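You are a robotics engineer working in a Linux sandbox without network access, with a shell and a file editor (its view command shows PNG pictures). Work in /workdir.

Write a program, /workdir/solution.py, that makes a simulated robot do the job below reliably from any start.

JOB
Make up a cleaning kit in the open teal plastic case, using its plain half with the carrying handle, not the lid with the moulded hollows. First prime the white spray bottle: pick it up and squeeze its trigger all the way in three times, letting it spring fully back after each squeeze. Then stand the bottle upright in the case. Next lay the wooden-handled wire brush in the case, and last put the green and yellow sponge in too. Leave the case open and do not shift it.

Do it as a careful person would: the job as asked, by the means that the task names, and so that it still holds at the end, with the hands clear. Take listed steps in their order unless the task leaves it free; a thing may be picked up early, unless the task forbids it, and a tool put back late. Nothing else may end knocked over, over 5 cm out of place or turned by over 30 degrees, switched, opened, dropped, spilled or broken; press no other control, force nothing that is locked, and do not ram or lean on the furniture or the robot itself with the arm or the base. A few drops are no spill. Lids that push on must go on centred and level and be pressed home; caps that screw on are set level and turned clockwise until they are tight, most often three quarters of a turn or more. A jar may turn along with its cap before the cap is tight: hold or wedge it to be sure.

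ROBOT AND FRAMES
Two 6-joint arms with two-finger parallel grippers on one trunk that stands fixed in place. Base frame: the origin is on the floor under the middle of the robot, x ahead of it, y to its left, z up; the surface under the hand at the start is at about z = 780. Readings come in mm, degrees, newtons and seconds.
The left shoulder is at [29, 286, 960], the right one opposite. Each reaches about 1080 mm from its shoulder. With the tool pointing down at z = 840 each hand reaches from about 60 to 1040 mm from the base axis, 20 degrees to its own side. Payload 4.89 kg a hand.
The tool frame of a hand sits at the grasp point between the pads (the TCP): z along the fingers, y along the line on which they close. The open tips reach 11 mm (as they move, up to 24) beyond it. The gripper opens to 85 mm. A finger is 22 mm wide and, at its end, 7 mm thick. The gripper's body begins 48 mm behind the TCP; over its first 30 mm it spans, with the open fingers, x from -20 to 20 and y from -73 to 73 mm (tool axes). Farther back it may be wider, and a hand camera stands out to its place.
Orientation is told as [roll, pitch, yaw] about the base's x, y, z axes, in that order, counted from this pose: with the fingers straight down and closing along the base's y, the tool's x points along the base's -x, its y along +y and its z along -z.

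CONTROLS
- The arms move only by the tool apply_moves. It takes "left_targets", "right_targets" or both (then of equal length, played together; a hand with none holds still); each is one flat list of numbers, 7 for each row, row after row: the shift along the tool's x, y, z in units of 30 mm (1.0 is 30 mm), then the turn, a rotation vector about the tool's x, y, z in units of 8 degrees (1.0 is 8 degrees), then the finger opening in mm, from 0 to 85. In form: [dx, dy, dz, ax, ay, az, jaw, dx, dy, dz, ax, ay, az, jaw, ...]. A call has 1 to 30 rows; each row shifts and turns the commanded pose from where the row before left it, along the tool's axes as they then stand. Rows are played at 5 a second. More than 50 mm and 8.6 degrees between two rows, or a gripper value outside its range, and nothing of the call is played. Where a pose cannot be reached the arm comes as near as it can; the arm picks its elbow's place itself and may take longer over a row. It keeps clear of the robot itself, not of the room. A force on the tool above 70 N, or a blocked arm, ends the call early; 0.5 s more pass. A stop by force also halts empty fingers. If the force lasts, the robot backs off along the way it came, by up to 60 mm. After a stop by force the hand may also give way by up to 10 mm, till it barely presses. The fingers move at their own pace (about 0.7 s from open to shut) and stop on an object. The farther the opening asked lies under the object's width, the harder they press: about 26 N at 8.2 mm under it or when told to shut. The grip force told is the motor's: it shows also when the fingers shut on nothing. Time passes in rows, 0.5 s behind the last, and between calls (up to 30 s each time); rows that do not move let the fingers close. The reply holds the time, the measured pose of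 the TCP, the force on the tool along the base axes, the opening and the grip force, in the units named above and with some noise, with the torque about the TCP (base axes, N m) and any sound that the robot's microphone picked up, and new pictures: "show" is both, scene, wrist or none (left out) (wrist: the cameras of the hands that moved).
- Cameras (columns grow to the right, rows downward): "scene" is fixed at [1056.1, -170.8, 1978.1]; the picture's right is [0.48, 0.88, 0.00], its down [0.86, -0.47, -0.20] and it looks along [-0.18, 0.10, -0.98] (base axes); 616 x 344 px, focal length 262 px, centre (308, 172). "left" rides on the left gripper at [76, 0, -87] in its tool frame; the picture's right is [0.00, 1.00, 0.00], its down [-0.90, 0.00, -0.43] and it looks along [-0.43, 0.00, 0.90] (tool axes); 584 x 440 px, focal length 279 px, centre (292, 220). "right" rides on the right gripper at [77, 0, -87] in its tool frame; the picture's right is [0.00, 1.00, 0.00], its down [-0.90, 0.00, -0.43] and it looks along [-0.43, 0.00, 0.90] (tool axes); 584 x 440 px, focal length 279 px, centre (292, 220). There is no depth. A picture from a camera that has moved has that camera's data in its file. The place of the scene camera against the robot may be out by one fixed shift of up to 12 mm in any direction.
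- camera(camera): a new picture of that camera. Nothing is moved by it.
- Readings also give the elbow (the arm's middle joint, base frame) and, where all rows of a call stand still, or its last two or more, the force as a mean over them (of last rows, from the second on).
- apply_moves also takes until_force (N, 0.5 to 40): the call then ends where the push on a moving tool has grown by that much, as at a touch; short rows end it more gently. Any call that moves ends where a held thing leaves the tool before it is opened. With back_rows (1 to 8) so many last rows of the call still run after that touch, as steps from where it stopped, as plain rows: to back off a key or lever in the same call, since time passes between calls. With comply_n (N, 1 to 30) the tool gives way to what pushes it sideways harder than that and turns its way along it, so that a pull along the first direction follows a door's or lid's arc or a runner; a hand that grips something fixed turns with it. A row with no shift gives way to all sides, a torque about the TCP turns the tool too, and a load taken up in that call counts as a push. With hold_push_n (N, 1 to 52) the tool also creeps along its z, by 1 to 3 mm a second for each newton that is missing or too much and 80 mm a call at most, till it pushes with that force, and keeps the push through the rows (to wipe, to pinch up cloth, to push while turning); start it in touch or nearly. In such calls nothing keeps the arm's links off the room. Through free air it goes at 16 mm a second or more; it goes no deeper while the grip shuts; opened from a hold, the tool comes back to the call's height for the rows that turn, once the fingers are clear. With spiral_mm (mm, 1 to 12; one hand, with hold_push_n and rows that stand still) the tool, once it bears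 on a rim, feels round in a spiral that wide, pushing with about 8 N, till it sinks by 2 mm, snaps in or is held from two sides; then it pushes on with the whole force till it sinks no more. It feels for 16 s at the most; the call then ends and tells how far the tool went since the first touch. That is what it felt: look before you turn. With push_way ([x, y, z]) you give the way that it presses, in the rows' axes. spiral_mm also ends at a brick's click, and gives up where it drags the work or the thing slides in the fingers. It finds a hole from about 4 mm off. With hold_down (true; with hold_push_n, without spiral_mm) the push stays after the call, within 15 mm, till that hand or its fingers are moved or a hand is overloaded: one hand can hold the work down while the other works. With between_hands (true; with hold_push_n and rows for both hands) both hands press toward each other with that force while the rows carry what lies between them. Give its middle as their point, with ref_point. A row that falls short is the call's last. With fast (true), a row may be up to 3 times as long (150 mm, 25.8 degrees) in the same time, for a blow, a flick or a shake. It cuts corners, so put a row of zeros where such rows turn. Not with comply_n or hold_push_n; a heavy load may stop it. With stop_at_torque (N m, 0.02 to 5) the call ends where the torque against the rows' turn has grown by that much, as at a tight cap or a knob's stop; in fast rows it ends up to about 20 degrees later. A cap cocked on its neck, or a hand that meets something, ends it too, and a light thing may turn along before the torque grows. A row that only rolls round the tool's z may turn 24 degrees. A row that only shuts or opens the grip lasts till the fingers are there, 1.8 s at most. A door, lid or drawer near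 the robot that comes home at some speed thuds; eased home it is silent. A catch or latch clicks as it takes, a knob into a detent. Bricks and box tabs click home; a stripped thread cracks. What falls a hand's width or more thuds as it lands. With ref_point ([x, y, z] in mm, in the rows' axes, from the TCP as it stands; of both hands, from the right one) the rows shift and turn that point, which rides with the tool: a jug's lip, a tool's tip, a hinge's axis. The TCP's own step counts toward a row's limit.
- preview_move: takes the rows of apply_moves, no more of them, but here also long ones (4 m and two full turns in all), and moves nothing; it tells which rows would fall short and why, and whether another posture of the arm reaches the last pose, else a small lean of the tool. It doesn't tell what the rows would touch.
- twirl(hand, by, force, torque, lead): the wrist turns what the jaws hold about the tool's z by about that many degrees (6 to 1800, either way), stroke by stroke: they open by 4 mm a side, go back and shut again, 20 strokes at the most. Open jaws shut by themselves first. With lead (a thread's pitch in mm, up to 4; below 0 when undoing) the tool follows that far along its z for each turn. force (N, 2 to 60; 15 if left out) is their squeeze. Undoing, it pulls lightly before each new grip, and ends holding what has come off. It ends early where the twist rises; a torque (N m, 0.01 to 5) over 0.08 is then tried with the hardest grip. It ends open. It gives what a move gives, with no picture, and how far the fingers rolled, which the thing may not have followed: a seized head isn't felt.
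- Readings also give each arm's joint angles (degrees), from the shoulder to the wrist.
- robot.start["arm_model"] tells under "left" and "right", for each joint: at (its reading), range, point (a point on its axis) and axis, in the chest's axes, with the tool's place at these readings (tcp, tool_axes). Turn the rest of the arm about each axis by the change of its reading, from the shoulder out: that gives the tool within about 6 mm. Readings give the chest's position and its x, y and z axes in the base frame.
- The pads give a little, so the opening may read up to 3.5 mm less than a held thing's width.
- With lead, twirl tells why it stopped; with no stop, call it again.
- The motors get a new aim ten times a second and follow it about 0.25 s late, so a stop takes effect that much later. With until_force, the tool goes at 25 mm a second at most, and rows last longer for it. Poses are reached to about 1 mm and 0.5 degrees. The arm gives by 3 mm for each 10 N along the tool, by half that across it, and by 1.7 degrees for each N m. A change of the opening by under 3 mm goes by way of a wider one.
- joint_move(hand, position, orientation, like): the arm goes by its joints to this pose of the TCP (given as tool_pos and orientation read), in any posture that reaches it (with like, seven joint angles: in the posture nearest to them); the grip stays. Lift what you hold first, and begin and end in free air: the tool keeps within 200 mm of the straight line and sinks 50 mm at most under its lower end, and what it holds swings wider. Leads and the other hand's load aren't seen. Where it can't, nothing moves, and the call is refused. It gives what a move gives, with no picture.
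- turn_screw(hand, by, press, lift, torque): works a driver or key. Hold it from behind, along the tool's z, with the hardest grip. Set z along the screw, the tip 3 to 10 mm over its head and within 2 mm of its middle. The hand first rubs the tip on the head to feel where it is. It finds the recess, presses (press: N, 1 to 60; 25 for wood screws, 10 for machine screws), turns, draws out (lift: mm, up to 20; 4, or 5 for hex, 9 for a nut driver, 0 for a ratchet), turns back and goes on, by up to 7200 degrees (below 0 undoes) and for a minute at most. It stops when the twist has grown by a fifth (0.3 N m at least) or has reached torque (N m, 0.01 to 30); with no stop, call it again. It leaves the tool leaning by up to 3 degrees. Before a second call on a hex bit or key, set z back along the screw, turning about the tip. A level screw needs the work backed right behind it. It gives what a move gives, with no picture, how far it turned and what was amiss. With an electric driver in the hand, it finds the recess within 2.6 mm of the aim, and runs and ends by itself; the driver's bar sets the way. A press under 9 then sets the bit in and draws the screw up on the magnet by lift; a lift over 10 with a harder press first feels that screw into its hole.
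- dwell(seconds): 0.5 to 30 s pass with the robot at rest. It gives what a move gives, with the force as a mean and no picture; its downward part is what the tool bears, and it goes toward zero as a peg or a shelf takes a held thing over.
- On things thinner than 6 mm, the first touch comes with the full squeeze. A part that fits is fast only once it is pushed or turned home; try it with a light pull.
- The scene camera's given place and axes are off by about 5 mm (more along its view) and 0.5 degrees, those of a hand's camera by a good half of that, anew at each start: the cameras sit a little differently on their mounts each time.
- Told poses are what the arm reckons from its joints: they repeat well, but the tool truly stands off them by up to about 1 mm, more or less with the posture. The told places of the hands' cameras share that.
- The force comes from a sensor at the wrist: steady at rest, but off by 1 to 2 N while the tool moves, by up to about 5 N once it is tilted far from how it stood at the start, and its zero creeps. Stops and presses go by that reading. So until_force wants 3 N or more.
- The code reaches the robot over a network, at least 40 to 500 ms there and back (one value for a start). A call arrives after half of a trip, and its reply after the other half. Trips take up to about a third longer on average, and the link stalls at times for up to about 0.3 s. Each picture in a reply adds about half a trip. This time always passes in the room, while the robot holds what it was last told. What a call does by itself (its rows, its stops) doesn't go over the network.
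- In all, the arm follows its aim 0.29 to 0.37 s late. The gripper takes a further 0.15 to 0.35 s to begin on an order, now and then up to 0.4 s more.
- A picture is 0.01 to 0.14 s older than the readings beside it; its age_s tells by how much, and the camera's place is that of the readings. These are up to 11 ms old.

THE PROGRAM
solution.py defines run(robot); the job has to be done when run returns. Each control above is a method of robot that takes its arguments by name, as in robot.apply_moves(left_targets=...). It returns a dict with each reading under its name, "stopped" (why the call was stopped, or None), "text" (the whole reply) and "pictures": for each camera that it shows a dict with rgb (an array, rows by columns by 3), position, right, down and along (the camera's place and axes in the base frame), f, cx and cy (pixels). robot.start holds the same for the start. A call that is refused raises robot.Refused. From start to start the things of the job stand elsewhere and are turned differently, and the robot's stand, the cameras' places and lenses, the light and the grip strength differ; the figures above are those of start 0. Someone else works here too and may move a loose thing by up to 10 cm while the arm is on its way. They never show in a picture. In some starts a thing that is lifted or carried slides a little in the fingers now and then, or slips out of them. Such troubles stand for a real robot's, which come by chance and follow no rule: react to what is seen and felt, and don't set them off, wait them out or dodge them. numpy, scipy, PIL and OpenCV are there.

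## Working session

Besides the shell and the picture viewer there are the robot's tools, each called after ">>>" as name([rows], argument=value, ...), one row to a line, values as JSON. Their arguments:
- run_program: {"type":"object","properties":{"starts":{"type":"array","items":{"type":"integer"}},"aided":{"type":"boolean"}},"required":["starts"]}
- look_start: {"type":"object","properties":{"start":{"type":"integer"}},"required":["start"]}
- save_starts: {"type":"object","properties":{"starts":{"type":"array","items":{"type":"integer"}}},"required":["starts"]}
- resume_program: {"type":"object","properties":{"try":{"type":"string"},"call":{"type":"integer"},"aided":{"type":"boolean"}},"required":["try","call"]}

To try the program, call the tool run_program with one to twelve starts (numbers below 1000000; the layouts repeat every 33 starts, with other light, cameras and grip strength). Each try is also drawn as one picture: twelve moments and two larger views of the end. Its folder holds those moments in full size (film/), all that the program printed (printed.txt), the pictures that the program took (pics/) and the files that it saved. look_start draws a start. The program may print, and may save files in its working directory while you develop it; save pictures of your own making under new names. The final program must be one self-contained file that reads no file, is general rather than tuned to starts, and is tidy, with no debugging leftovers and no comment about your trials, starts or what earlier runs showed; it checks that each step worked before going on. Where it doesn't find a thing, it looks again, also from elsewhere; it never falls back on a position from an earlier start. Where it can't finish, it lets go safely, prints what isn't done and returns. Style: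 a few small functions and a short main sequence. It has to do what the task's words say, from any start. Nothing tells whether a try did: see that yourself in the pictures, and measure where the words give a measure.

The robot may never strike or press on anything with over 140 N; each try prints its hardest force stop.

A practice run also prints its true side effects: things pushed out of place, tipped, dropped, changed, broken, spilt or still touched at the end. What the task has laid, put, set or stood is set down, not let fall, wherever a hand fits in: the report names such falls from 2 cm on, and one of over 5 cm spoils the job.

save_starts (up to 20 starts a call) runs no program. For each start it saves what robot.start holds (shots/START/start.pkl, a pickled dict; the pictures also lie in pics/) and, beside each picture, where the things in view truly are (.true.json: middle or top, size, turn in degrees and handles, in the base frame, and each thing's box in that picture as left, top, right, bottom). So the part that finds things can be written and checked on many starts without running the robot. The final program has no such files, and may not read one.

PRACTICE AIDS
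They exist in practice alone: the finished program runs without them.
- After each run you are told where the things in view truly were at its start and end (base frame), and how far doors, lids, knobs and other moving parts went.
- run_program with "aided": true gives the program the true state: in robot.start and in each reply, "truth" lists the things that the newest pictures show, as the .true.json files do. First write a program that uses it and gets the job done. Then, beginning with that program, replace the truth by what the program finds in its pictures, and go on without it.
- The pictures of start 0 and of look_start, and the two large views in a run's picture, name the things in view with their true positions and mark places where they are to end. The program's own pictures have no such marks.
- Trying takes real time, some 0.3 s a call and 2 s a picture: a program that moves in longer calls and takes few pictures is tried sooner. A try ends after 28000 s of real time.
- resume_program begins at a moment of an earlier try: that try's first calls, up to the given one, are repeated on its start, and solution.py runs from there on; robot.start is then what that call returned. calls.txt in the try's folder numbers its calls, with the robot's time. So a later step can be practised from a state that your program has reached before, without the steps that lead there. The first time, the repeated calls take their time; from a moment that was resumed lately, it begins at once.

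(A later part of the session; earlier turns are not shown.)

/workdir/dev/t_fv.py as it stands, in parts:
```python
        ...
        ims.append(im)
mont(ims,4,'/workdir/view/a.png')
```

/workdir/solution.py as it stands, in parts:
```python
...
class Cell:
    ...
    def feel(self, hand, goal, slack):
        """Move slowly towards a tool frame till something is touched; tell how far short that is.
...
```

```bash
cd /workdir; python3 - <<'E'
import cv2,glob,numpy as np
ims=[]
for d in sorted(glob.glob('runs/030_start*')):
    f=sorted(glob.glob(d+'/film/11_*'))[0]
    im=cv2.imread(f); 
    im=cv2.resize(im,(480,int(480*im.shape[0]/im.shape[1])))
    cv2.putText(im,d[-3:],(5,20),0,.7,(0,255,255),2); ims.append(im)
cv2.imwrite('view/a.png',np.vstack([np.hstack(ims[i:i+3]) for i in range(0,12,3)]))
E
for d in runs/030_start*; do echo -n "$d: "; awk '{print $2, $4}' $d/calls.txt | python3 -c "
import sys
r=[l.split() for l in sys.stdin]
t=[float(a[0]) for a in r]; k=[a[1] for a in r]
# a squeeze cycle: camera, go, feel(~6s), 6 short calls, go aside, camera
idx=[i for i,x in enumerate(k) if x=='camera']
print([ (b-a) for a,b in zip(idx,idx[1:])])
"; done; cmp solution.py runs/030_start157/solution.py && echo same
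```

```text
runs/030_start157: [1, 1, 2, 4, 10, 6, 8, 9, 9, 9, 8, 3, 11, 5, 10, 6, 13, 4]
runs/030_start158: [1, 1, 2, 4, 10, 9, 9, 9, 8, 5, 10, 4, 11, 3]
runs/030_start159: [1, 1, 2, 4, 10, 5, 9, 9, 9, 9, 8, 3, 11, 4, 11, 3]
runs/030_start160: [1, 1, 2, 4, 7, 9, 9, 9, 8, 5, 10, 4, 11, 6, 10, 3]
runs/030_start161: [1, 1, 2, 3, 7, 9, 9, 9, 8, 4, 11, 4, 11, 3]
runs/030_start162: [1, 1, 2, 4, 13, 5, 8, 9, 9, 9, 8, 4, 10, 4, 10, 3]
runs/030_start163: [1, 1, 2, 4, 7, 9, 9, 9, 8, 4, 11, 4, 11, 3]
runs/030_start164: [1, 1, 2, 3, 7, 9, 9, 9, 8, 4, 10, 4, 11, 5, 11, 3]
runs/030_start165: [1, 1, 2, 3, 7, 9, 9, 9, 8, 3, 12, 5, 11, 3]
runs/030_start166: [1, 1, 2, 3, 11, 1, 1, 2, 3, 2, 3, 11, 1, 1, 2, 3, 2, 3, 7, 9, 9, 9, 9, 6, 10, 4, 11, 5, 11, 3]
runs/030_start167: [1, 1, 2, 3, 10, 4, 7, 9, 9, 9, 8, 4, 14, 5, 11, 3]
runs/030_start168: [1, 1, 2, 3, 7, 9, 9, 9, 8, 3, 12, 4, 11, 3]
same
```

View /workdir/view/a.png

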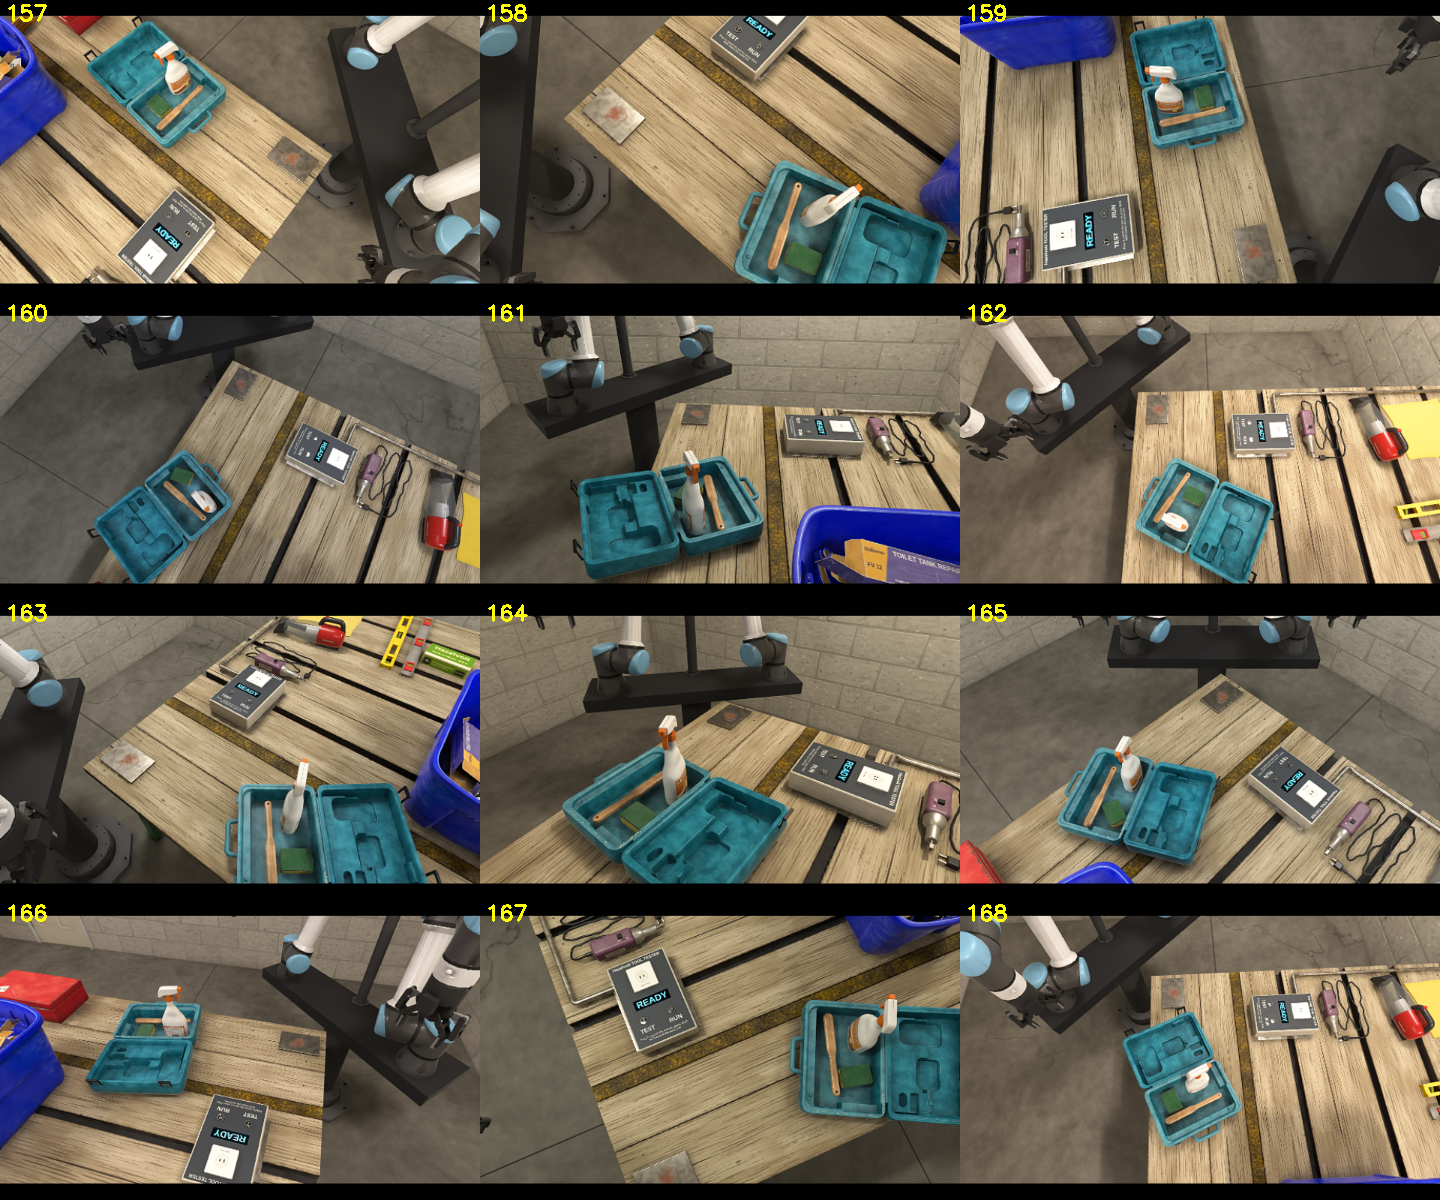

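>>> run_program(starts=[169,170,171,172,173,174,175,176,177,178,179,180])

```text
start 169: the program ran to its end; ended at 259 s after 89 calls; force stops 0; side effects: none; picture: runs/031_start169/film.png
truly, at the start (base frame, mm): spray bottle middle [687.0, -52.0, 915.0], turned -72.0 degrees; spray bottle trigger middle [676.0, -17.0, 1005.0], turned to -0.0 degrees (shut 0.0, open 20.0); teal tool case top [1075.0, -369.0, 788.0], turned 42.0 degrees; wire brush middle [675.0, 350.0, 800.0], turned -129.0 degrees; sponge middle [799.0, 135.0, 796.0]; tool case middle [1100.0, -393.0, 816.0], turned 46.0 degrees; outer tool case latch middle [712.0, -192.0, 894.0], turned to 17.0 degrees (shut 0.0, open 100.0); steel surface plate middle [488.0, 36.0, 786.0], turned -45.0 degrees; tester test key middle [920.0, 287.0, 852.0], slid to -0.0 (shut 0.0, open 2.0); inner tool case latch middle [891.0, -9.0, 894.0], turned to 17.0 degrees (shut 0.0, open 100.0); tester run key middle [986.0, 220.0, 852.0], slid to -0.0 (shut 0.0, open 2.0)
truly, at the end (base frame, mm): spray bottle middle [1101.0, -310.0, 923.0], turned -164.0 degrees; spray bottle trigger middle [1136.0, -300.0, 1013.0], turned to -0.0 degrees (shut 0.0, open 20.0); teal tool case top [1075.0, -369.0, 788.0], turned 42.0 degrees; wire brush middle [1092.0, -414.0, 808.0], turned -142.0 degrees; sponge middle [1002.0, -394.0, 804.0]; tool case middle [1100.0, -393.0, 816.0], turned 46.0 degrees
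truly, parts that move: spray bottle trigger turns from 0 (shut) to 20 (open) degrees: -0 at the start, -0 to 20 on the way, -0 at the end; outer tool case latch turns from 0 (shut) to 100 (open) degrees: 17 at the start, 17 to 17 on the way, 17 at the end; tester test key slides from 0 (shut) to 2 (open) mm: -0 at the start, -0 to -0 on the way, -0 at the end; inner tool case latch turns from 0 (shut) to 100 (open) degrees: 17 at the start, 17 to 17 on the way, 17 at the end; tester run key slides from 0 (shut) to 2 (open) mm: -0 at the start, -0 to -0 on the way, -0 at the end; tool case lid turns from 0 (shut) to 175 (open) degrees: 175 at the start, 175 to 175 on the way, 175 at the end; carton bottom flap turns from -100 (shut) to 30 (open) degrees: 0.1 at the start, 0.1 to 0.1 on the way, 0.1 at the end; carton end flap turns from -70 (shut) to 40 (open) degrees: -0.1 at the start, -0.1 to -0.1 on the way, -0.1 at the end
The bottle is primed and the kit is packed.

start 170: the program ran to its end; ended at 337 s after 122 calls; force stops 0; side effects: none; picture: runs/031_start170/film.png
truly, at the start (base frame, mm): spray bottle middle [769.0, -12.0, 915.0], turned 54.0 degrees; spray bottle trigger middle [747.0, -41.0, 1005.0], turned to -0.0 degrees (shut 0.0, open 20.0); teal tool case top [945.0, -271.0, 788.0], turned -88.0 degrees; wire brush middle [554.0, 93.0, 800.0], turned -46.0 degrees; sponge middle [728.0, 134.0, 796.0]; tool case middle [911.0, -273.0, 816.0], turned -85.0 degrees; steel surface plate middle [417.0, 35.0, 786.0], turned -45.0 degrees
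truly, at the end (base frame, mm): spray bottle middle [987.0, -351.0, 923.0], turned -161.0 degrees; teal tool case top [945.0, -271.0, 788.0], turned -88.0 degrees; wire brush middle [899.0, -273.0, 808.0], turned -93.0 degrees; sponge middle [981.0, -218.0, 804.0]; tool case middle [911.0, -273.0, 816.0], turned -85.0 degrees
truly, parts that move: spray bottle trigger turns from 0 (shut) to 20 (open) degrees: -0 at the start, -0 to 20 on the way, -0 at the end; tester run key slides from 0 (shut) to 2 (open) mm: -0 at the start, -0 to -0 on the way, -0 at the end; tester test key slides from 0 (shut) to 2 (open) mm: -0 at the start, -0 to -0 on the way, -0 at the end; tool case lid turns from 0 (shut) to 175 (open) degrees: 175 at the start, 175 to 175 on the way, 175 at the end; inner tool case latch turns from 0 (shut) to 100 (open) degrees: 17 at the start, 17 to 17 on the way, 17 at the end; outer tool case latch turns from 0 (shut) to 100 (open) degrees: 17 at the start, 17 to 17 on the way, 17 at the end
Setback: the fingers did not close properly on the brush.
The bottle is primed and the kit is packed.

start 171: the program ran to its end; ended at 278 s after 105 calls; force stops 0; side effects: none; picture: runs/031_start171/film.png
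truly, at the start (base frame, mm): spray bottle middle [694.0, -105.0, 915.0], turned 52.0 degrees; spray bottle trigger middle [671.0, -134.0, 1005.0], turned to -0.0 degrees (shut 0.0, open 20.0); teal tool case top [892.0, -324.0, 788.0], turned -68.0 degrees; wire brush middle [788.0, 394.0, 801.0], turned -146.0 degrees; sponge middle [764.0, 99.0, 796.0]; tool case middle [861.0, -339.0, 816.0], turned -64.0 degrees; steel surface plate middle [453.0, 0.0, 786.0], turned -45.0 degrees; tester test key middle [885.0, 251.0, 852.0], slid to -0.0 (shut 0.0, open 2.0)
truly, at the end (base frame, mm): spray bottle middle [889.0, -242.0, 923.0], turned 131.0 degrees; spray bottle trigger middle [913.0, -270.0, 1013.0], turned to -0.0 degrees (shut 0.0, open 20.0); teal tool case top [892.0, -324.0, 788.0], turned -68.0 degrees; wire brush middle [853.0, -339.0, 808.0], turned -65.0 degrees; sponge middle [949.0, -364.0, 804.0]; tool case middle [861.0, -339.0, 816.0], turned -64.0 degrees
truly, parts that move: spray bottle trigger turns from 0 (shut) to 20 (open) degrees: -0 at the start, -0 to 20 on the way, -0 at the end; tester test key slides from 0 (shut) to 2 (open) mm: -0 at the start, -0 to -0 on the way, -0 at the end; tester run key slides from 0 (shut) to 2 (open) mm: -0 at the start, -0 to -0 on the way, -0 at the end; tool case lid turns from 0 (shut) to 175 (open) degrees: 175 at the start, 175 to 175 on the way, 175 at the end; outer tool case latch turns from 0 (shut) to 100 (open) degrees: 17 at the start, 17 to 17 on the way, 17 at the end; inner tool case latch turns from 0 (shut) to 100 (open) degrees: 17 at the start, 17 to 17 on the way, 17 at the end; grinder collet turns from 0 (shut) to 360 (open) degrees: 0 at the start, 0 to 0 on the way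, 0 at the end
The bottle is primed and the kit is packed.

start 172: the program ran to its end; ended at 464 s after 222 calls; force stops 0; side effects: none; picture: runs/031_start172/film.png
truly, at the start (base frame, mm): spray bottle middle [874.0, 59.0, 915.0], turned 54.0 degrees; spray bottle trigger middle [853.0, 29.0, 1005.0], turned to -0.0 degrees (shut 0.0, open 20.0); teal tool case top [930.0, -344.0, 788.0], turned -95.0 degrees; wire brush middle [496.0, 146.0, 800.0], turned -47.0 degrees; sponge middle [728.0, 134.0, 796.0]; tool case middle [895.0, -343.0, 816.0], turned -92.0 degrees; tester test key middle [849.0, 286.0, 852.0], slid to -0.0 (shut 0.0, open 2.0); steel surface plate middle [417.0, 35.0, 786.0], turned -45.0 degrees
truly, at the end (base frame, mm): spray bottle middle [993.0, -425.0, 923.0], turned 176.0 degrees; spray bottle trigger middle [1030.0, -428.0, 1013.0], turned to -0.0 degrees (shut 0.0, open 20.0); teal tool case top [975.0, -354.0, 788.0], turned -98.0 degrees; wire brush middle [720.0, -273.0, 800.0], turned -100.0 degrees; sponge middle [728.0, 134.0, 796.0]; tool case middle [941.0, -352.0, 816.0], turned -95.0 degrees
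truly, parts that move: spray bottle trigger turns from 0 (shut) to 20 (open) degrees: -0 at the start, -0 to 20 on the way, -0 at the end; tester test key slides from 0 (shut) to 2 (open) mm: -0 at the start, -0 to -0 on the way, -0 at the end; tester run key slides from 0 (shut) to 2 (open) mm: -0 at the start, -0 to -0 on the way, -0 at the end; tool case lid turns from 0 (shut) to 175 (open) degrees: 175 at the start, 175 to 175 on the way, 175 at the end; inner tool case latch turns from 0 (shut) to 100 (open) degrees: 17 at the start, 17 to 17 on the way, 17 at the end; outer tool case latch turns from 0 (shut) to 100 (open) degrees: 17 at the start, 17 to 17 on the way, 17 at the end
Setback: the brush met something on the way down.
Setback: no room to get the brush into the case.
Setback: no room to get the brush into the case.
Setback: no room to get the brush into the case.
Setback: no room to get the brush into the case.
Setback: no room to get the brush into the case.
Setback: no room to get the brush into the case.
Setback: no room to get the brush into the case.
Setback: no room to get the brush into the case.
Setback: no room to get the brush into the case.
Setback: no room to get the brush into the case.
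Setback: no room to get the brush into the case.
Setback: no room to get the brush into the case.
Setback: no room to get the brush into the case.
Setback: no room to get the brush into the case.
Setback: no room to get the brush into the case.
Setback: no room to get the brush into the case.
Setback: no room to get the brush into the case.
Setback: no room to get the brush into the case.
Setback: no room to get the brush into the case.
Not finished: 3 of 3 squeezes made; not packed: brush, sponge.

start 173: the program ran to its end; ended at 263 s after 100 calls; force stops 0; side effects: none; picture: runs/031_start173/film.png
truly, at the start (base frame, mm): spray bottle middle [1074.0, 92.0, 915.0], turned 164.0 degrees; teal tool case top [992.0, -401.0, 788.0], turned -152.0 degrees; wire brush middle [564.0, 150.0, 800.0], turned 168.0 degrees; sponge middle [764.0, 99.0, 796.0]; tool case middle [974.0, -371.0, 816.0], turned -149.0 degrees; steel surface plate middle [453.0, 0.0, 786.0], turned -45.0 degrees; tester test key middle [885.0, 251.0, 852.0], slid to -0.0 (shut 0.0, open 2.0)
truly, at the end (base frame, mm): spray bottle middle [965.0, -479.0, 923.0], turned -164.0 degrees; spray bottle trigger middle [1000.0, -469.0, 1013.0], turned to -0.0 degrees (shut 0.0, open 20.0); teal tool case top [992.0, -401.0, 788.0], turned -152.0 degrees; wire brush middle [971.0, -365.0, 808.0], turned -146.0 degrees; sponge middle [1078.0, -386.0, 804.0]; tool case middle [974.0, -371.0, 816.0], turned -149.0 degrees
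truly, parts that move: tester test key slides from 0 (shut) to 2 (open) mm: -0 at the start, -0 to -0 on the way, -0 at the end; tester run key slides from 0 (shut) to 2 (open) mm: -0 at the start, -0 to -0 on the way, -0 at the end; grinder collet turns from 0 (shut) to 360 (open) degrees: 0 at the start, 0 to 0 on the way, 0 at the end; spray bottle trigger turns from 0 (shut) to 20 (open) degrees: -0 at the start, -0 to 20 on the way, -0 at the end; tool case lid turns from 0 (shut) to 175 (open) degrees: 175 at the start, 175 to 175 on the way, 175 at the end; inner tool case latch turns from 0 (shut) to 100 (open) degrees: 17 at the start, 17 to 17 on the way, 17 at the end; outer tool case latch turns from 0 (shut) to 100 (open) degrees: 17 at the start, 17 to 17 on the way, 17 at the end; carton bottom flap turns from -100 (shut) to 30 (open) degrees: 0.1 at the start, 0.1 to 0.1 on the way, 0.1 at the end
The bottle is primed and the kit is packed.

start 174: the program ran to its end; ended at 343 s after 117 calls; force stops 0; side effects: none; picture: runs/031_start174/film.png
truly, at the start (base frame, mm): spray bottle middle [1039.0, 175.0, 915.0], turned 107.0 degrees; teal tool case top [920.0, -367.0, 788.0], turned 146.0 degrees; wire brush middle [607.0, 354.0, 800.0], turned -128.0 degrees; sponge middle [764.0, 170.0, 796.0]; tool case middle [938.0, -337.0, 816.0], turned 149.0 degrees; steel surface plate middle [453.0, 71.0, 786.0], turned -45.0 degrees; tester test key middle [885.0, 322.0, 852.0], slid to -0.0 (shut 0.0, open 2.0); tool case lid middle [798.0, -568.0, 816.0], turned to 175.0 degrees (shut 0.0, open 175.0); tester run key middle [951.0, 255.0, 852.0], slid to -0.0 (shut 0.0, open 2.0)
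truly, at the end (base frame, mm): spray bottle middle [972.0, -438.0, 923.0], turned 134.0 degrees; spray bottle trigger middle [998.0, -465.0, 1013.0], turned to -0.0 degrees (shut 0.0, open 20.0); teal tool case top [920.0, -367.0, 788.0], turned 146.0 degrees; wire brush middle [938.0, -332.0, 808.0], turned 149.0 degrees; sponge middle [850.0, -368.0, 804.0]; tool case middle [938.0, -337.0, 816.0], turned 149.0 degrees; inner tool case latch middle [613.0, -629.0, 894.0], turned to 17.0 degrees (shut 0.0, open 100.0)
truly, parts that move: tester test key slides from 0 (shut) to 2 (open) mm: -0 at the start, -0 to -0 on the way, -0 at the end; tool case lid turns from 0 (shut) to 175 (open) degrees: 175 at the start, 175 to 175 on the way, 175 at the end; tester run key slides from 0 (shut) to 2 (open) mm: -0 at the start, -0 to -0 on the way, -0 at the end; spray bottle trigger turns from 0 (shut) to 20 (open) degrees: -0 at the start, -0 to 20 on the way, -0 at the end; inner tool case latch turns from 0 (shut) to 100 (open) degrees: 17 at the start, 17 to 17 on the way, 17 at the end; grinder collet turns from 0 (shut) to 360 (open) degrees: 0 at the start, 0 to 0 on the way, 0 at the end; grinder switch slides from 0 (shut) to 12 (open) mm: 0 at the start, 0 to 0 on the way, 0 at the end; outer tool case latch turns from 0 (shut) to 100 (open) degrees: 17 at the start, 17 to 17 on the way, 17 at the end
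The bottle is primed and the kit is packed.

start 175: the program ran to its end; ended at 229 s after 85 calls; force stops 0; side effects: none; picture: runs/031_start175/film.png
truly, at the start (base frame, mm): spray bottle middle [604.0, -15.0, 915.0], turned 135.0 degrees; spray bottle trigger middle [630.0, -41.0, 1005.0], turned to -0.0 degrees (shut 0.0, open 20.0); teal tool case top [954.0, -406.0, 788.0], turned -9.0 degrees; wire brush middle [581.0, 219.0, 800.0], turned 73.0 degrees; sponge middle [728.0, 134.0, 796.0]; tool case middle [950.0, -440.0, 816.0], turned -5.0 degrees; steel surface plate middle [417.0, 35.0, 786.0], turned -45.0 degrees; tester test key middle [849.0, 286.0, 852.0], slid to -0.0 (shut 0.0, open 2.0); outer tool case latch middle [862.0, -13.0, 894.0], turned to 17.0 degrees (shut 0.0, open 100.0); tester run key middle [916.0, 220.0, 852.0], slid to -0.0 (shut 0.0, open 2.0)
truly, at the end (base frame, mm): spray bottle middle [1020.0, -390.0, 923.0], turned -155.0 degrees; spray bottle trigger middle [1053.0, -374.0, 1013.0], turned to -0.0 degrees (shut 0.0, open 20.0); teal tool case top [954.0, -406.0, 788.0], turned -9.0 degrees; wire brush middle [945.0, -456.0, 808.0], turned -13.0 degrees; sponge middle [878.0, -363.0, 804.0]; tool case middle [950.0, -440.0, 816.0], turned -5.0 degrees
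truly, parts that move: spray bottle trigger turns from 0 (shut) to 20 (open) degrees: -0 at the start, -0 to 20 on the way, -0 at the end; tester test key slides from 0 (shut) to 2 (open) mm: -0 at the start, -0 to -0 on the way, -0 at the end; outer tool case latch turns from 0 (shut) to 100 (open) degrees: 17 at the start, 17 to 17 on the way, 17 at the end; tester run key slides from 0 (shut) to 2 (open) mm: -0 at the start, -0 to -0 on the way, -0 at the end; tool case lid turns from 0 (shut) to 175 (open) degrees: 175 at the start, 175 to 175 on the way, 175 at the end; carton end flap turns from -70 (shut) to 40 (open) degrees: -0.1 at the start, -0.1 to -0.1 on the way, -0.1 at the end; carton bottom flap turns from -100 (shut) to 30 (open) degrees: 0.1 at the start, 0.1 to 0.1 on the way, 0.1 at the end; carton top flap turns from -60 (shut) to 65 (open) degrees: 0 at the start, 0 to 0 on the way, 0 at the end
The bottle is primed and the kit is packed.

start 176: the program ran to its end; ended at 350 s after 129 calls; force stops 0; side effects: none; picture: runs/031_start176/film.png
truly, at the start (base frame, mm): spray bottle middle [781.0, -85.0, 915.0], turned 136.0 degrees; spray bottle trigger middle [807.0, -111.0, 1005.0], turned to -0.0 degrees (shut 0.0, open 20.0); teal tool case top [926.0, -330.0, 788.0], turned 128.0 degrees; wire brush middle [648.0, 300.0, 800.0], turned -96.0 degrees; sponge middle [728.0, 134.0, 796.0]; tool case middle [953.0, -307.0, 816.0], turned 131.0 degrees; inner tool case latch middle [553.0, -484.0, 894.0], turned to 17.0 degrees (shut 0.0, open 100.0); steel surface plate middle [417.0, 35.0, 786.0], turned -45.0 degrees; tester test key middle [849.0, 286.0, 852.0], slid to -0.0 (shut 0.0, open 2.0)
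truly, at the end (base frame, mm): spray bottle middle [950.0, -419.0, 923.0], turned 146.0 degrees; teal tool case top [926.0, -330.0, 788.0], turned 128.0 degrees; wire brush middle [955.0, -300.0, 808.0], turned 131.0 degrees; sponge middle [863.0, -306.0, 804.0]; tool case middle [953.0, -307.0, 816.0], turned 131.0 degrees; inner tool case latch middle [553.0, -484.0, 894.0], turned to 17.0 degrees (shut 0.0, open 100.0)
truly, parts that move: spray bottle trigger turns from 0 (shut) to 20 (open) degrees: -0 at the start, -0 to 20 on the way, -0 at the end; inner tool case latch turns from 0 (shut) to 100 (open) degrees: 17 at the start, 17 to 17 on the way, 17 at the end; tester test key slides from 0 (shut) to 2 (open) mm: -0 at the start, -0 to -0 on the way, -0 at the end; tool case lid turns from 0 (shut) to 175 (open) degrees: 175 at the start, 175 to 175 on the way, 175 at the end; tester run key slides from 0 (shut) to 2 (open) mm: -0 at the start, -0 to -0 on the way, -0 at the end
Setback: the bottle is no longer between the fingers.
Setback: the fingers did not close properly on the brush.
The bottle is primed and the kit is packed.

start 177: the program ran to its end; ended at 301 s after 115 calls; force stops 0; side effects: none; picture: runs/031_start177/film.png
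truly, at the start (base frame, mm): spray bottle middle [653.0, -59.0, 915.0], turned 103.0 degrees; spray bottle trigger middle [660.0, -95.0, 1005.0], turned to -0.0 degrees (shut 0.0, open 20.0); teal tool case top [918.0, -389.0, 788.0], turned -135.0 degrees; wire brush middle [693.0, 379.0, 800.0], turned -125.0 degrees; sponge middle [728.0, 135.0, 796.0]; tool case middle [892.0, -366.0, 816.0], turned -132.0 degrees; steel surface plate middle [417.0, 36.0, 786.0], turned -45.0 degrees
truly, at the end (base frame, mm): spray bottle middle [999.0, -353.0, 923.0], turned -148.0 degrees; spray bottle trigger middle [1030.0, -334.0, 1013.0], turned to -0.0 degrees (shut 0.0, open 20.0); teal tool case top [918.0, -389.0, 788.0], turned -135.0 degrees; wire brush middle [887.0, -365.0, 808.0], turned -132.0 degrees; sponge middle [905.0, -458.0, 804.0]; tool case middle [892.0, -366.0, 816.0], turned -132.0 degrees
truly, parts that move: spray bottle trigger turns from 0 (shut) to 20 (open) degrees: -0 at the start, -0 to 20 on the way, -0 at the end; tester run key slides from 0 (shut) to 2 (open) mm: -0 at the start, -0 to -0 on the way, -0 at the end; tester test key slides from 0 (shut) to 2 (open) mm: -0 at the start, -0 to -0 on the way, -0 at the end; tool case lid turns from 0 (shut) to 175 (open) degrees: 175 at the start, 175 to 175 on the way, 175 at the end; outer tool case latch turns from 0 (shut) to 100 (open) degrees: 17 at the start, 17 to 17 on the way, 17 at the end; inner tool case latch turns from 0 (shut) to 100 (open) degrees: 17 at the start, 17 to 17 on the way, 17 at the end; carton bottom flap turns from -100 (shut) to 30 (open) degrees: 0.1 at the start, 0.1 to 0.1 on the way, 0.1 at the end; grinder switch slides from 0 (shut) to 12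 (open) mm: 0 at the start, 0 to 0 on the way, 0 at the end
Setback: the fingers met something on the way down to the brush.
The bottle is primed and the kit is packed.

start 178: the program ran to its end; ended at 218 s after 83 calls; force stops 0; side effects: none; picture: runs/031_start178/film.png
truly, at the start (base frame, mm): spray bottle middle [635.0, 0.0, 915.0], turned -180.0 degrees; spray bottle trigger middle [671.0, 0.0, 1005.0], turned to -0.0 degrees (shut 0.0, open 20.0); teal tool case top [851.0, -249.0, 788.0], turned -112.0 degrees; wire brush middle [589.0, 238.0, 800.0], turned 50.0 degrees; sponge middle [728.0, 134.0, 796.0]; tool case middle [819.0, -237.0, 816.0], turned -109.0 degrees; tester test key middle [849.0, 286.0, 852.0], slid to -0.0 (shut 0.0, open 2.0); tester run key middle [916.0, 220.0, 852.0], slid to -0.0 (shut 0.0, open 2.0); steel surface plate middle [417.0, 35.0, 786.0], turned -45.0 degrees
truly, at the end (base frame, mm): spray bottle middle [873.0, -319.0, 923.0], turned -109.0 degrees; spray bottle trigger middle [886.0, -285.0, 1013.0], turned to -0.0 degrees (shut 0.0, open 20.0); teal tool case top [851.0, -249.0, 788.0], turned -112.0 degrees; wire brush middle [819.0, -228.0, 808.0], turned 71.0 degrees; sponge middle [911.0, -195.0, 804.0]; tool case middle [819.0, -237.0, 816.0], turned -109.0 degrees
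truly, parts that move: spray bottle trigger turns from 0 (shut) to 20 (open) degrees: -0 at the start, -0 to 20 on the way, -0 at the end; tester test key slides from 0 (shut) to 2 (open) mm: -0 at the start, -0 to -0 on the way, -0 at the end; tester run key slides from 0 (shut) to 2 (open) mm: -0 at the start, -0 to -0 on the way, -0 at the end; tool case lid turns from 0 (shut) to 175 (open) degrees: 175 at the start, 175 to 175 on the way, 175 at the end; inner tool case latch turns from 0 (shut) to 100 (open) degrees: 17 at the start, 17 to 17 on the way, 17 at the end; outer tool case latch turns from 0 (shut) to 100 (open) degrees: 17 at the start, 17 to 17 on the way, 17 at the end
The bottle is primed and the kit is packed.

start 179: the program ran to its end; ended at 227 s after 86 calls; force stops 0; side effects: none; picture: runs/031_start179/film.png
truly, at the start (base frame, mm): spray bottle middle [803.0, -74.0, 915.0], turned -137.0 degrees; spray bottle trigger middle [830.0, -49.0, 1005.0], turned to -0.0 degrees (shut 0.0, open 20.0); teal tool case top [954.0, -391.0, 788.0], turned 138.0 degrees; wire brush middle [556.0, 237.0, 800.0], turned -157.0 degrees; sponge middle [728.0, 135.0, 796.0]; tool case middle [976.0, -364.0, 816.0], turned 141.0 degrees; inner tool case latch middle [615.0, -609.0, 894.0], turned to 17.0 degrees (shut 0.0, open 100.0); steel surface plate middle [417.0, 36.0, 786.0], turned -45.0 degrees; tool case lid middle [806.0, -574.0, 816.0], turned to 175.0 degrees (shut 0.0, open 175.0)
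truly, at the end (base frame, mm): spray bottle middle [1006.0, -472.0, 923.0], turned -174.0 degrees; spray bottle trigger middle [1042.0, -468.0, 1013.0], turned to -0.0 degrees (shut 0.0, open 20.0); teal tool case top [954.0, -391.0, 788.0], turned 138.0 degrees; wire brush middle [988.0, -364.0, 808.0], turned 150.0 degrees; sponge middle [900.0, -394.0, 804.0]; tool case middle [976.0, -364.0, 816.0], turned 141.0 degrees; inner tool case latch middle [615.0, -609.0, 894.0], turned to 17.0 degrees (shut 0.0, open 100.0)
truly, parts that move: spray bottle trigger turns from 0 (shut) to 20 (open) degrees: -0 at the start, -0 to 20 on the way, -0 at the end; inner tool case latch turns from 0 (shut) to 100 (open) degrees: 17 at the start, 17 to 17 on the way, 17 at the end; tool case lid turns from 0 (shut) to 175 (open) degrees: 175 at the start, 175 to 175 on the way, 175 at the end; tester run key slides from 0 (shut) to 2 (open) mm: -0 at the start, -0 to -0 on the way, -0 at the end; tester test key slides from 0 (shut) to 2 (open) mm: -0 at the start, -0 to -0 on the way, -0 at the end; outer tool case latch turns from 0 (shut) to 100 (open) degrees: 17 at the start, 17 to 17 on the way, 17 at the end; carton end flap turns from -70 (shut) to 40 (open) degrees: -0.1 at the start, -0.1 to -0.1 on the way, -0.1 at the end; carton bottom flap turns from -100 (shut) to 30 (open) degrees: 0.1 at the start, 0.1 to 0.1 on the way, 0.1 at the end
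The bottle is primed and the kit is packed.

start 180: the program ran to its end; ended at 291 s after 102 calls; force stops 0; side effects: none; picture: runs/031_start180/film.png
truly, at the start (base frame, mm): spray bottle middle [814.0, 99.0, 915.0], turned -11.0 degrees; spray bottle trigger middle [779.0, 107.0, 1005.0], turned to -0.0 degrees (shut 0.0, open 20.0); teal tool case top [902.0, -271.0, 788.0], turned -36.0 degrees; wire brush middle [511.0, 224.0, 800.0], turned -40.0 degrees; sponge middle [693.0, 170.0, 796.0]; tool case middle [883.0, -300.0, 816.0], turned -33.0 degrees; tester test key middle [814.0, 322.0, 852.0], slid to -0.0 (shut 0.0, open 2.0); tester run key middle [880.0, 256.0, 852.0], slid to -0.0 (shut 0.0, open 2.0); steel surface plate middle [382.0, 71.0, 786.0], turned -45.0 degrees
truly, at the end (base frame, mm): spray bottle middle [848.0, -186.0, 923.0], turned 147.0 degrees; spray bottle trigger middle [879.0, -206.0, 1013.0], turned to -0.0 degrees (shut 0.0, open 20.0); teal tool case top [902.0, -271.0, 788.0], turned -36.0 degrees; wire brush middle [878.0, -298.0, 808.0], turned -41.0 degrees; sponge middle [970.0, -274.0, 804.0]; tool case middle [883.0, -300.0, 816.0], turned -33.0 degrees
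truly, parts that move: spray bottle trigger turns from 0 (shut) to 20 (open) degrees: -0 at the start, -0 to 20 on the way, -0 at the end; tester test key slides from 0 (shut) to 2 (open) mm: -0 at the start, -0 to -0 on the way, -0 at the end; tester run key slides from 0 (shut) to 2 (open) mm: -0 at the start, -0 to -0 on the way, -0 at the end; outer tool case latch turns from 0 (shut) to 100 (open) degrees: 17 at the start, 17 to 17 on the way, 17 at the end; tool case lid turns from 0 (shut) to 175 (open) degrees: 175 at the start, 175 to 175 on the way, 175 at the end; inner tool case latch turns from 0 (shut) to 100 (open) degrees: 17 at the start, 17 to 17 on the way, 17 at the end
The bottle is primed and the kit is packed.
```

```bash
cd /workdir; cat runs/031_start172/calls.txt | sed -n 1,125p | paste - - - - | column -t | cut -c1-200; ls runs/031_start172/pics | grep png | head -40; ls runs/031_start172/film
```

```text
000_left.png
000_right.png
000_scene.png
004_left.png
005_right.png
006_scene.png
008_right.png
014_right.png
027_right.png
032_right.png
042_left.png
053_left.png
064_left.png
075_left.png
086_right.png
090_right.png
110_right.png
116_left.png
117_right.png
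118_scene.png
120_right.png
124_left.png
125_right.png
126_scene.png
128_right.png
132_left.png
133_right.png
134_scene.png
136_right.png
139_left.png
140_right.png
141_scene.png
143_right.png
146_left.png
147_right.png
148_scene.png
150_right.png
153_left.png
154_right.png
155_scene.png
00_0s.png
01_34s.png
02_73s.png
03_102s.png
04_136s.png
05_174s.png
06_227s.png
07_253s.png
08_304s.png
09_356s.png
10_419s.png
11_464s.pngbash: column: command not found
```

View /workdir/runs/031_start172/film.png

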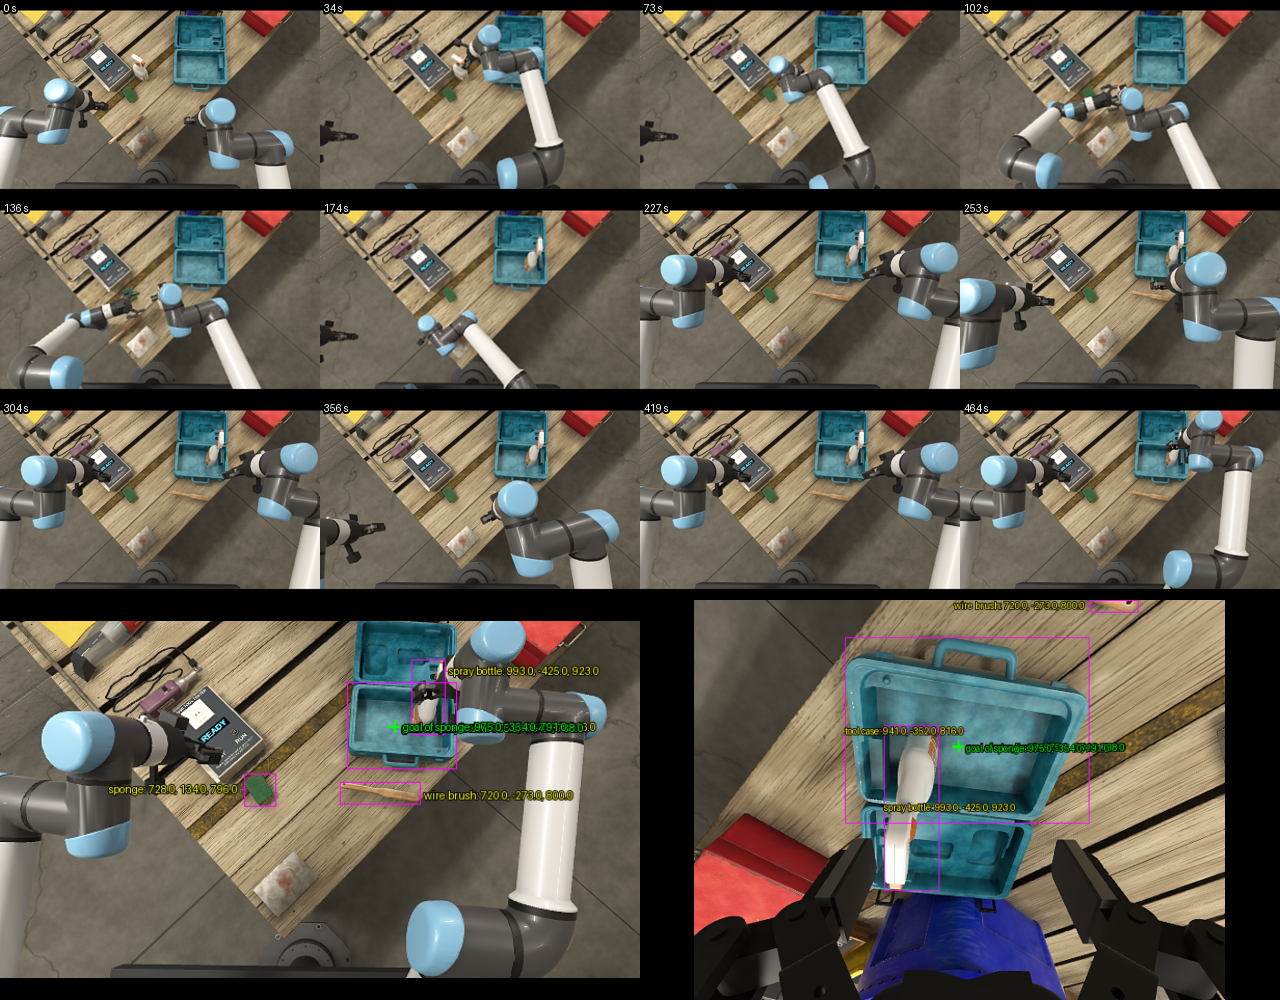

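```bash
cd /workdir; cat build.sh; cat dev/wrap.py; ls dev src; cat dev/lg.sh dev/fl.sh dev/sub.py
```

```text
#!/bin/sh
cd /workdir; cat src/a_head.py src/b_shapes.py src/c_see.py src/d_plan.py src/e_cell.py src/f_steps.py > solution.py
[ "$1" = dev ] && cat dev/wrap.py >> solution.py
python3 -c "import solution" && wc -l solution.py


# ======== dev only
import pickle, time, sys
sys.path.insert(0, '/workdir/dev')
_log = open('log.txt', 'w')
def LOG(*a): print(*a, file=_log, flush=True)
def _unit(az): return np.array([np.cos(np.radians(az)), np.sin(np.radians(az)), 0])
def _tposes(things):
    T={t['name']:t for t in things or []};o={}
    if 'spray bottle' in T:
        t=T['spray bottle'];a=t['yaw']+180;o['bottle']=frame(np.array(t['centre'])-3.5*_unit(a)-[0,0,135],a),t.get('tilt')
    if 'wire brush' in T:
        t=T['wire brush'];o['brush']=frame(np.array(t['centre'])-[0,0,20],t['yaw']),t.get('tilt')
    if 'sponge' in T:
        t=T['sponge'];c=np.array(t['corners']);e=c[0]-c[1]+c[3]-c[2];f=c[1]-c[2]+c[0]-c[3]
        if np.hypot(*f[:2])>np.hypot(*e[:2]):e=f
        o['sponge']=frame(np.array(t['centre'])-[0,0,16],heading(e)),t.get('tilt')
    if 'tool case' in T:
        t=T['tool case'];o['case']=frame(np.array(t['centre'])+151*_unit(t['yaw']+90)-[0,0,36],t['yaw']),t.get('tilt')
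    return o
_S = {'n': 0, 'truth': {}, 'calls': 0}
def _err(name, P):
    if name not in _S['truth']: return ''
    T, tilt = _S['truth'][name];c = frame([0,0,{'bottle':135,'brush':20,'sponge':16}.get(name,0)])
    E = np.linalg.inv(T @ c) @ P @ c; y = heading(E[:3, 0])
    if name == 'sponge': y = wrap(2*y)/2
    return f'ERR {E[:3,3].round(1)} yaw {y:.1f} pitch {-np.degrees(np.arcsin(P[2,0])):.1f} truetilt {tilt}'
class _Robot:
    def __init__(s, r): s.r, s.start, s.Refused = r, r.start, r.Refused
    def camera(s, camera):
        r = s.r.camera(camera=camera); _S['calls'] += 1; _S['truth'] = {**_S['truth'], **_tposes(r.get('truth'))}; _S['raw'] = r.get('truth')
        _S['pic'] = r['pictures'][camera]; _S.setdefault('full', {}).update({t['name']: t for t in r.get('truth') or []})
        for t in r.get('truth') or []:
            if t['name'] in ('spray bottle','wire brush','sponge','tool case'):
                c = np.array(t['centre'], float); o = _S.setdefault('last', {}).get(t['name'])
                if o is not None and np.abs(c-o).max() > 12: LOG('  TRUTH', t['name'], o, '->', c, 'yaw', t.get('yaw'), 'tilt', t.get('tilt'))
                _S['last'][t['name']] = c
        return r
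    def apply_moves(s, **k):
        if _S.get('sq'): k['show'] = 'wrist'
        r = s.r.apply_moves(**k); _S['calls'] += 1
        if _S.get('sq'):
            LOG('  TRIG', [t.get('now', t.get('tilt')) for t in r.get('truth') or [] if 'spray' in t['name']], 'rF', r['right_contact_force'], 'rg', r['right_grasp_force'], 'mean', r.get('left_mean force'))
        pass; _S['truth'] = {}; h = 'left' if 'left_targets' in k else 'right'
        P = frame(r[h+'_tool_pos'], *r[h+'_orientation'][::-1]) * [-1, 1, -1, 1]
        snd = [l for l in r['text'].split('\n') if 'heard' in l]
        LOG(f"   #{_S['calls']} t{r['time']} {h[0]} n{len(k[h+'_targets'])//7}{'g' if 'until_force' in k else ''} {hand_pose_of(h,P).round(0).astype(int).tolist()} F{r[h+'_contact_force']} w{r['left_grip_width']}/{r['right_grip_width']} g{r[h+'_grasp_force']}", r['stopped'] or '', *snd)
        return r
    def dwell(s, **k):
        r = s.r.dwell(**k); _S['calls'] += 1; LOG(f"   #{_S['calls']} dwell w{r['left_grip_width']}/{r['right_grip_width']}", r['stopped'] or ''); return r
    def __getattr__(s, n): return getattr(s.r, n)
_look = Cell.look
def _look2(self, camera):
    v = _look(self, camera); _S['n'] += 1
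    pickle.dump({'pic': {**_S['pic'], 'position': v.position}, 'truth': _S['raw'], 'cam': camera, 'open': v.open, 'wood': v.wood, 'things': dict(self.things), 'loads': {h: (l[0], self.load_pose(h)) for h, l in self.loads.items()}, 'tools': {h: self.pose(h) for h in SIDE}}, open(f"snap_{_S['n']:03d}_{camera}.pkl", 'wb'))
    LOG(f"   #{_S['calls']} snap {_S['n']} {camera}")
    return v
Cell.look = _look2
_refine = refine
def refine(parts, pose, views, *a, **k):
    r = _refine(parts, pose, views, *a, **k)
    if k.get('steps') != (12, 6, 3):
        if _S.get('quiet'): return r
        name = [n for n in LOOKS if LOOKS[n] is parts]+[f'{n}~{k}' for n in TOPPLED for k,p in enumerate(TOPPLED[n]) if p is parts]; name = name[0] if name else 'bottle'
        D = np.linalg.inv(pose) @ r[0]
        LOG(f'  fit {name} q{r[1]/max(r[2],1):.2f} a{r[2]:.0f} at {r[0][:3,3].round(0)} {heading(r[0][:3,0]):.0f} moved {D[:3,3].round(1)} {heading(D[:3,0]):.1f}', _err(name, r[0]))
    return r
_sf = search_fallen
def search_fallen(cell, name, spots):
    _S['quiet'] = True
    try: f = _sf(cell, name, spots)
    finally: _S['quiet'] = False
    if f.pose is not None:
        t = _S.get('full', {}).get({'brush': 'wire brush', 'bottle': 'spray bottle'}.get(name, name), {})
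        P = np.vstack([p[1] for p in f.parts]); m = apply(f.pose, [(P.min(0) + P.max(0)) / 2])[0]
        kind = [i for i, p in enumerate([LOOKS[name], *TOPPLED[name]]) if p is f.parts][0]
        LOG(f"  FALLEN {name}~{kind} q{f.evidence/max(f.area,1):.2f} a{f.area:.0f} at {m.round()} yaw {heading(f.pose[:3,0]):.0f} p{-np.degrees(np.arcsin(f.pose[2,0])):.0f} | true {t.get('centre')} yaw {t.get('yaw')} tilt {t.get('tilt')} z {t.get('foot_top_z')}")
    return f
def _trace(f):
    def g(*a, **k):
        t = time.process_time()
        LOG(f.__name__, *[x for x in a if isinstance(x, (str, int, np.integer))])
        try: r = f(*a, **k)
        except Trouble as e: LOG('TROUBLE in', f.__name__, e); raise
        if f.__name__ == 'plan_berths': LOG(f'  margin {r[1].max(initial=-99):.1f} cpu {time.process_time()-t:.1f}')
        return r
    return g
for _n in 'survey take_hold set_down bring_round fetch squeeze prime stow plan_berths let_go put_aside stand_up'.split():
    if _n in globals(): globals()[_n] = _trace(globals()[_n])
_sq = squeeze
def squeeze(cell):
    _S['sq'] = True
    try: _sq(cell)
    finally: _S['sq'] = False
_run = run
def run(robot):
    import os
    r = _Robot(robot)
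    if os.path.exists('/workdir/dev/preset.py'):
        exec(open('/workdir/dev/preset.py').read(), globals()); preset(r)
    if os.path.exists('/workdir/dev/stress.py'):
        exec(open('/workdir/dev/stress.py').read(), globals())
    try: _run(r)
    except KeyboardInterrupt: print('dev stop')
dev:
calpics.pkl
coll.py
d_plan_old.py
e1.py
e2.py
e3.py
e4.py
fl.sh
holds.py
kin.py
lg.sh
lib0.py
models.py
mont.py
preset_bottle.py
preset_brush.py
preset_fallen.py
pv.py
px.pkl
reach.py
rect.py
scat.py
snaps.py
sol_015.py
sol_021.py
sol_030.py
src_010
src_025
stress_off.py
sub.py
summ.py
sv.py
t_24.py
t_49.py
t_bri.py
t_brush.py
t_cal.py
t_cal2.py
t_d2.py
t_dbg.py
t_dims.py
t_dims2.py
t_dims3.py
t_dims4.py
t_dims5.py
t_fall.py
t_fall2.py
t_far.py
t_fit.py
t_fv.py
t_mock.py
t_plan.py
t_px.py
t_px2.py
t_q.py
t_r.py
t_see.py
t_see2.py
t_stand.py
t_su.py
t_su2.py
t_tone.py
t_way.py
t_wood.py
v1.py
v2.py
v3.py
v4.py
wrap.py
z_brush.py
z_latch.py
z_latch2.py

src:
a_head.py
b_shapes.py
c_see.py
d_plan.py
e_cell.py
f_steps.py
#!/bin/sh
# condensed log
grep -v -E "TROUBLE in (fetch|stow|bring_round|prime)|^plan_berths|snap .* scene" /workdir/runs/$1/log.txt | sed -e 's/stopped in row \([0-9]*\) ([a-z]* hand): the force on the tool.*got/TOUCH r\1/' -e 's/stopped in row \([0-9]*\) ([a-z]* hand): the held thing left.*one/LEFT r\1/' -e 's/truetilt/tt/' -e 's/  */ /g' -e 's/\. / /g' -e 's/, /,/g' | cut -c1-170
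#!/bin/sh
# falls and grasps only
/workdir/dev/lg.sh $1 | awk '/^take_hold/{t=1} /^set_down/{t=1} /^(let_go|survey|stow|fetch)/{t=0} /DROP|FALLEN|LEFT|^take_hold|^set_down|TROUBLE in (take_hold|set_down|survey)|^stand_up|^put_aside/{print;next} t&&/fit| n[0-9]*g |n1 /{print}' | sed -e 's/ t[0-9.]* / /' -e 's/TROUBLE in [a-z_]* /!! /' -e 's/ERR.*//' -e 's/F\[[^]]*\] //' | sed -n '/DROP\|LEFT/,$p'
def sub(f,a,b):
    f='/workdir/'+(f if '/' in f else 'src/'+{'a':'a_head','b':'b_shapes','c':'c_see','d':'d_plan','e':'e_cell','f':'f_steps'}[f]+'.py')
    s=open(f).read();assert s.count(a)==1,(f,a,s.count(a));open(f,'w').write(s.replace(a,b))
def between(f,a,b,new):
    f='/workdir/'+(f if '/' in f else 'src/'+{'a':'a_head','b':'b_shapes','c':'c_see','d':'d_plan','e':'e_cell','f':'f_steps'}[f]+'.py')
    s=open(f).read();i=s.index(a);j=s.index(b,i) if b else len(s);open(f,'w').write(s[:i]+new+s[j:])
```

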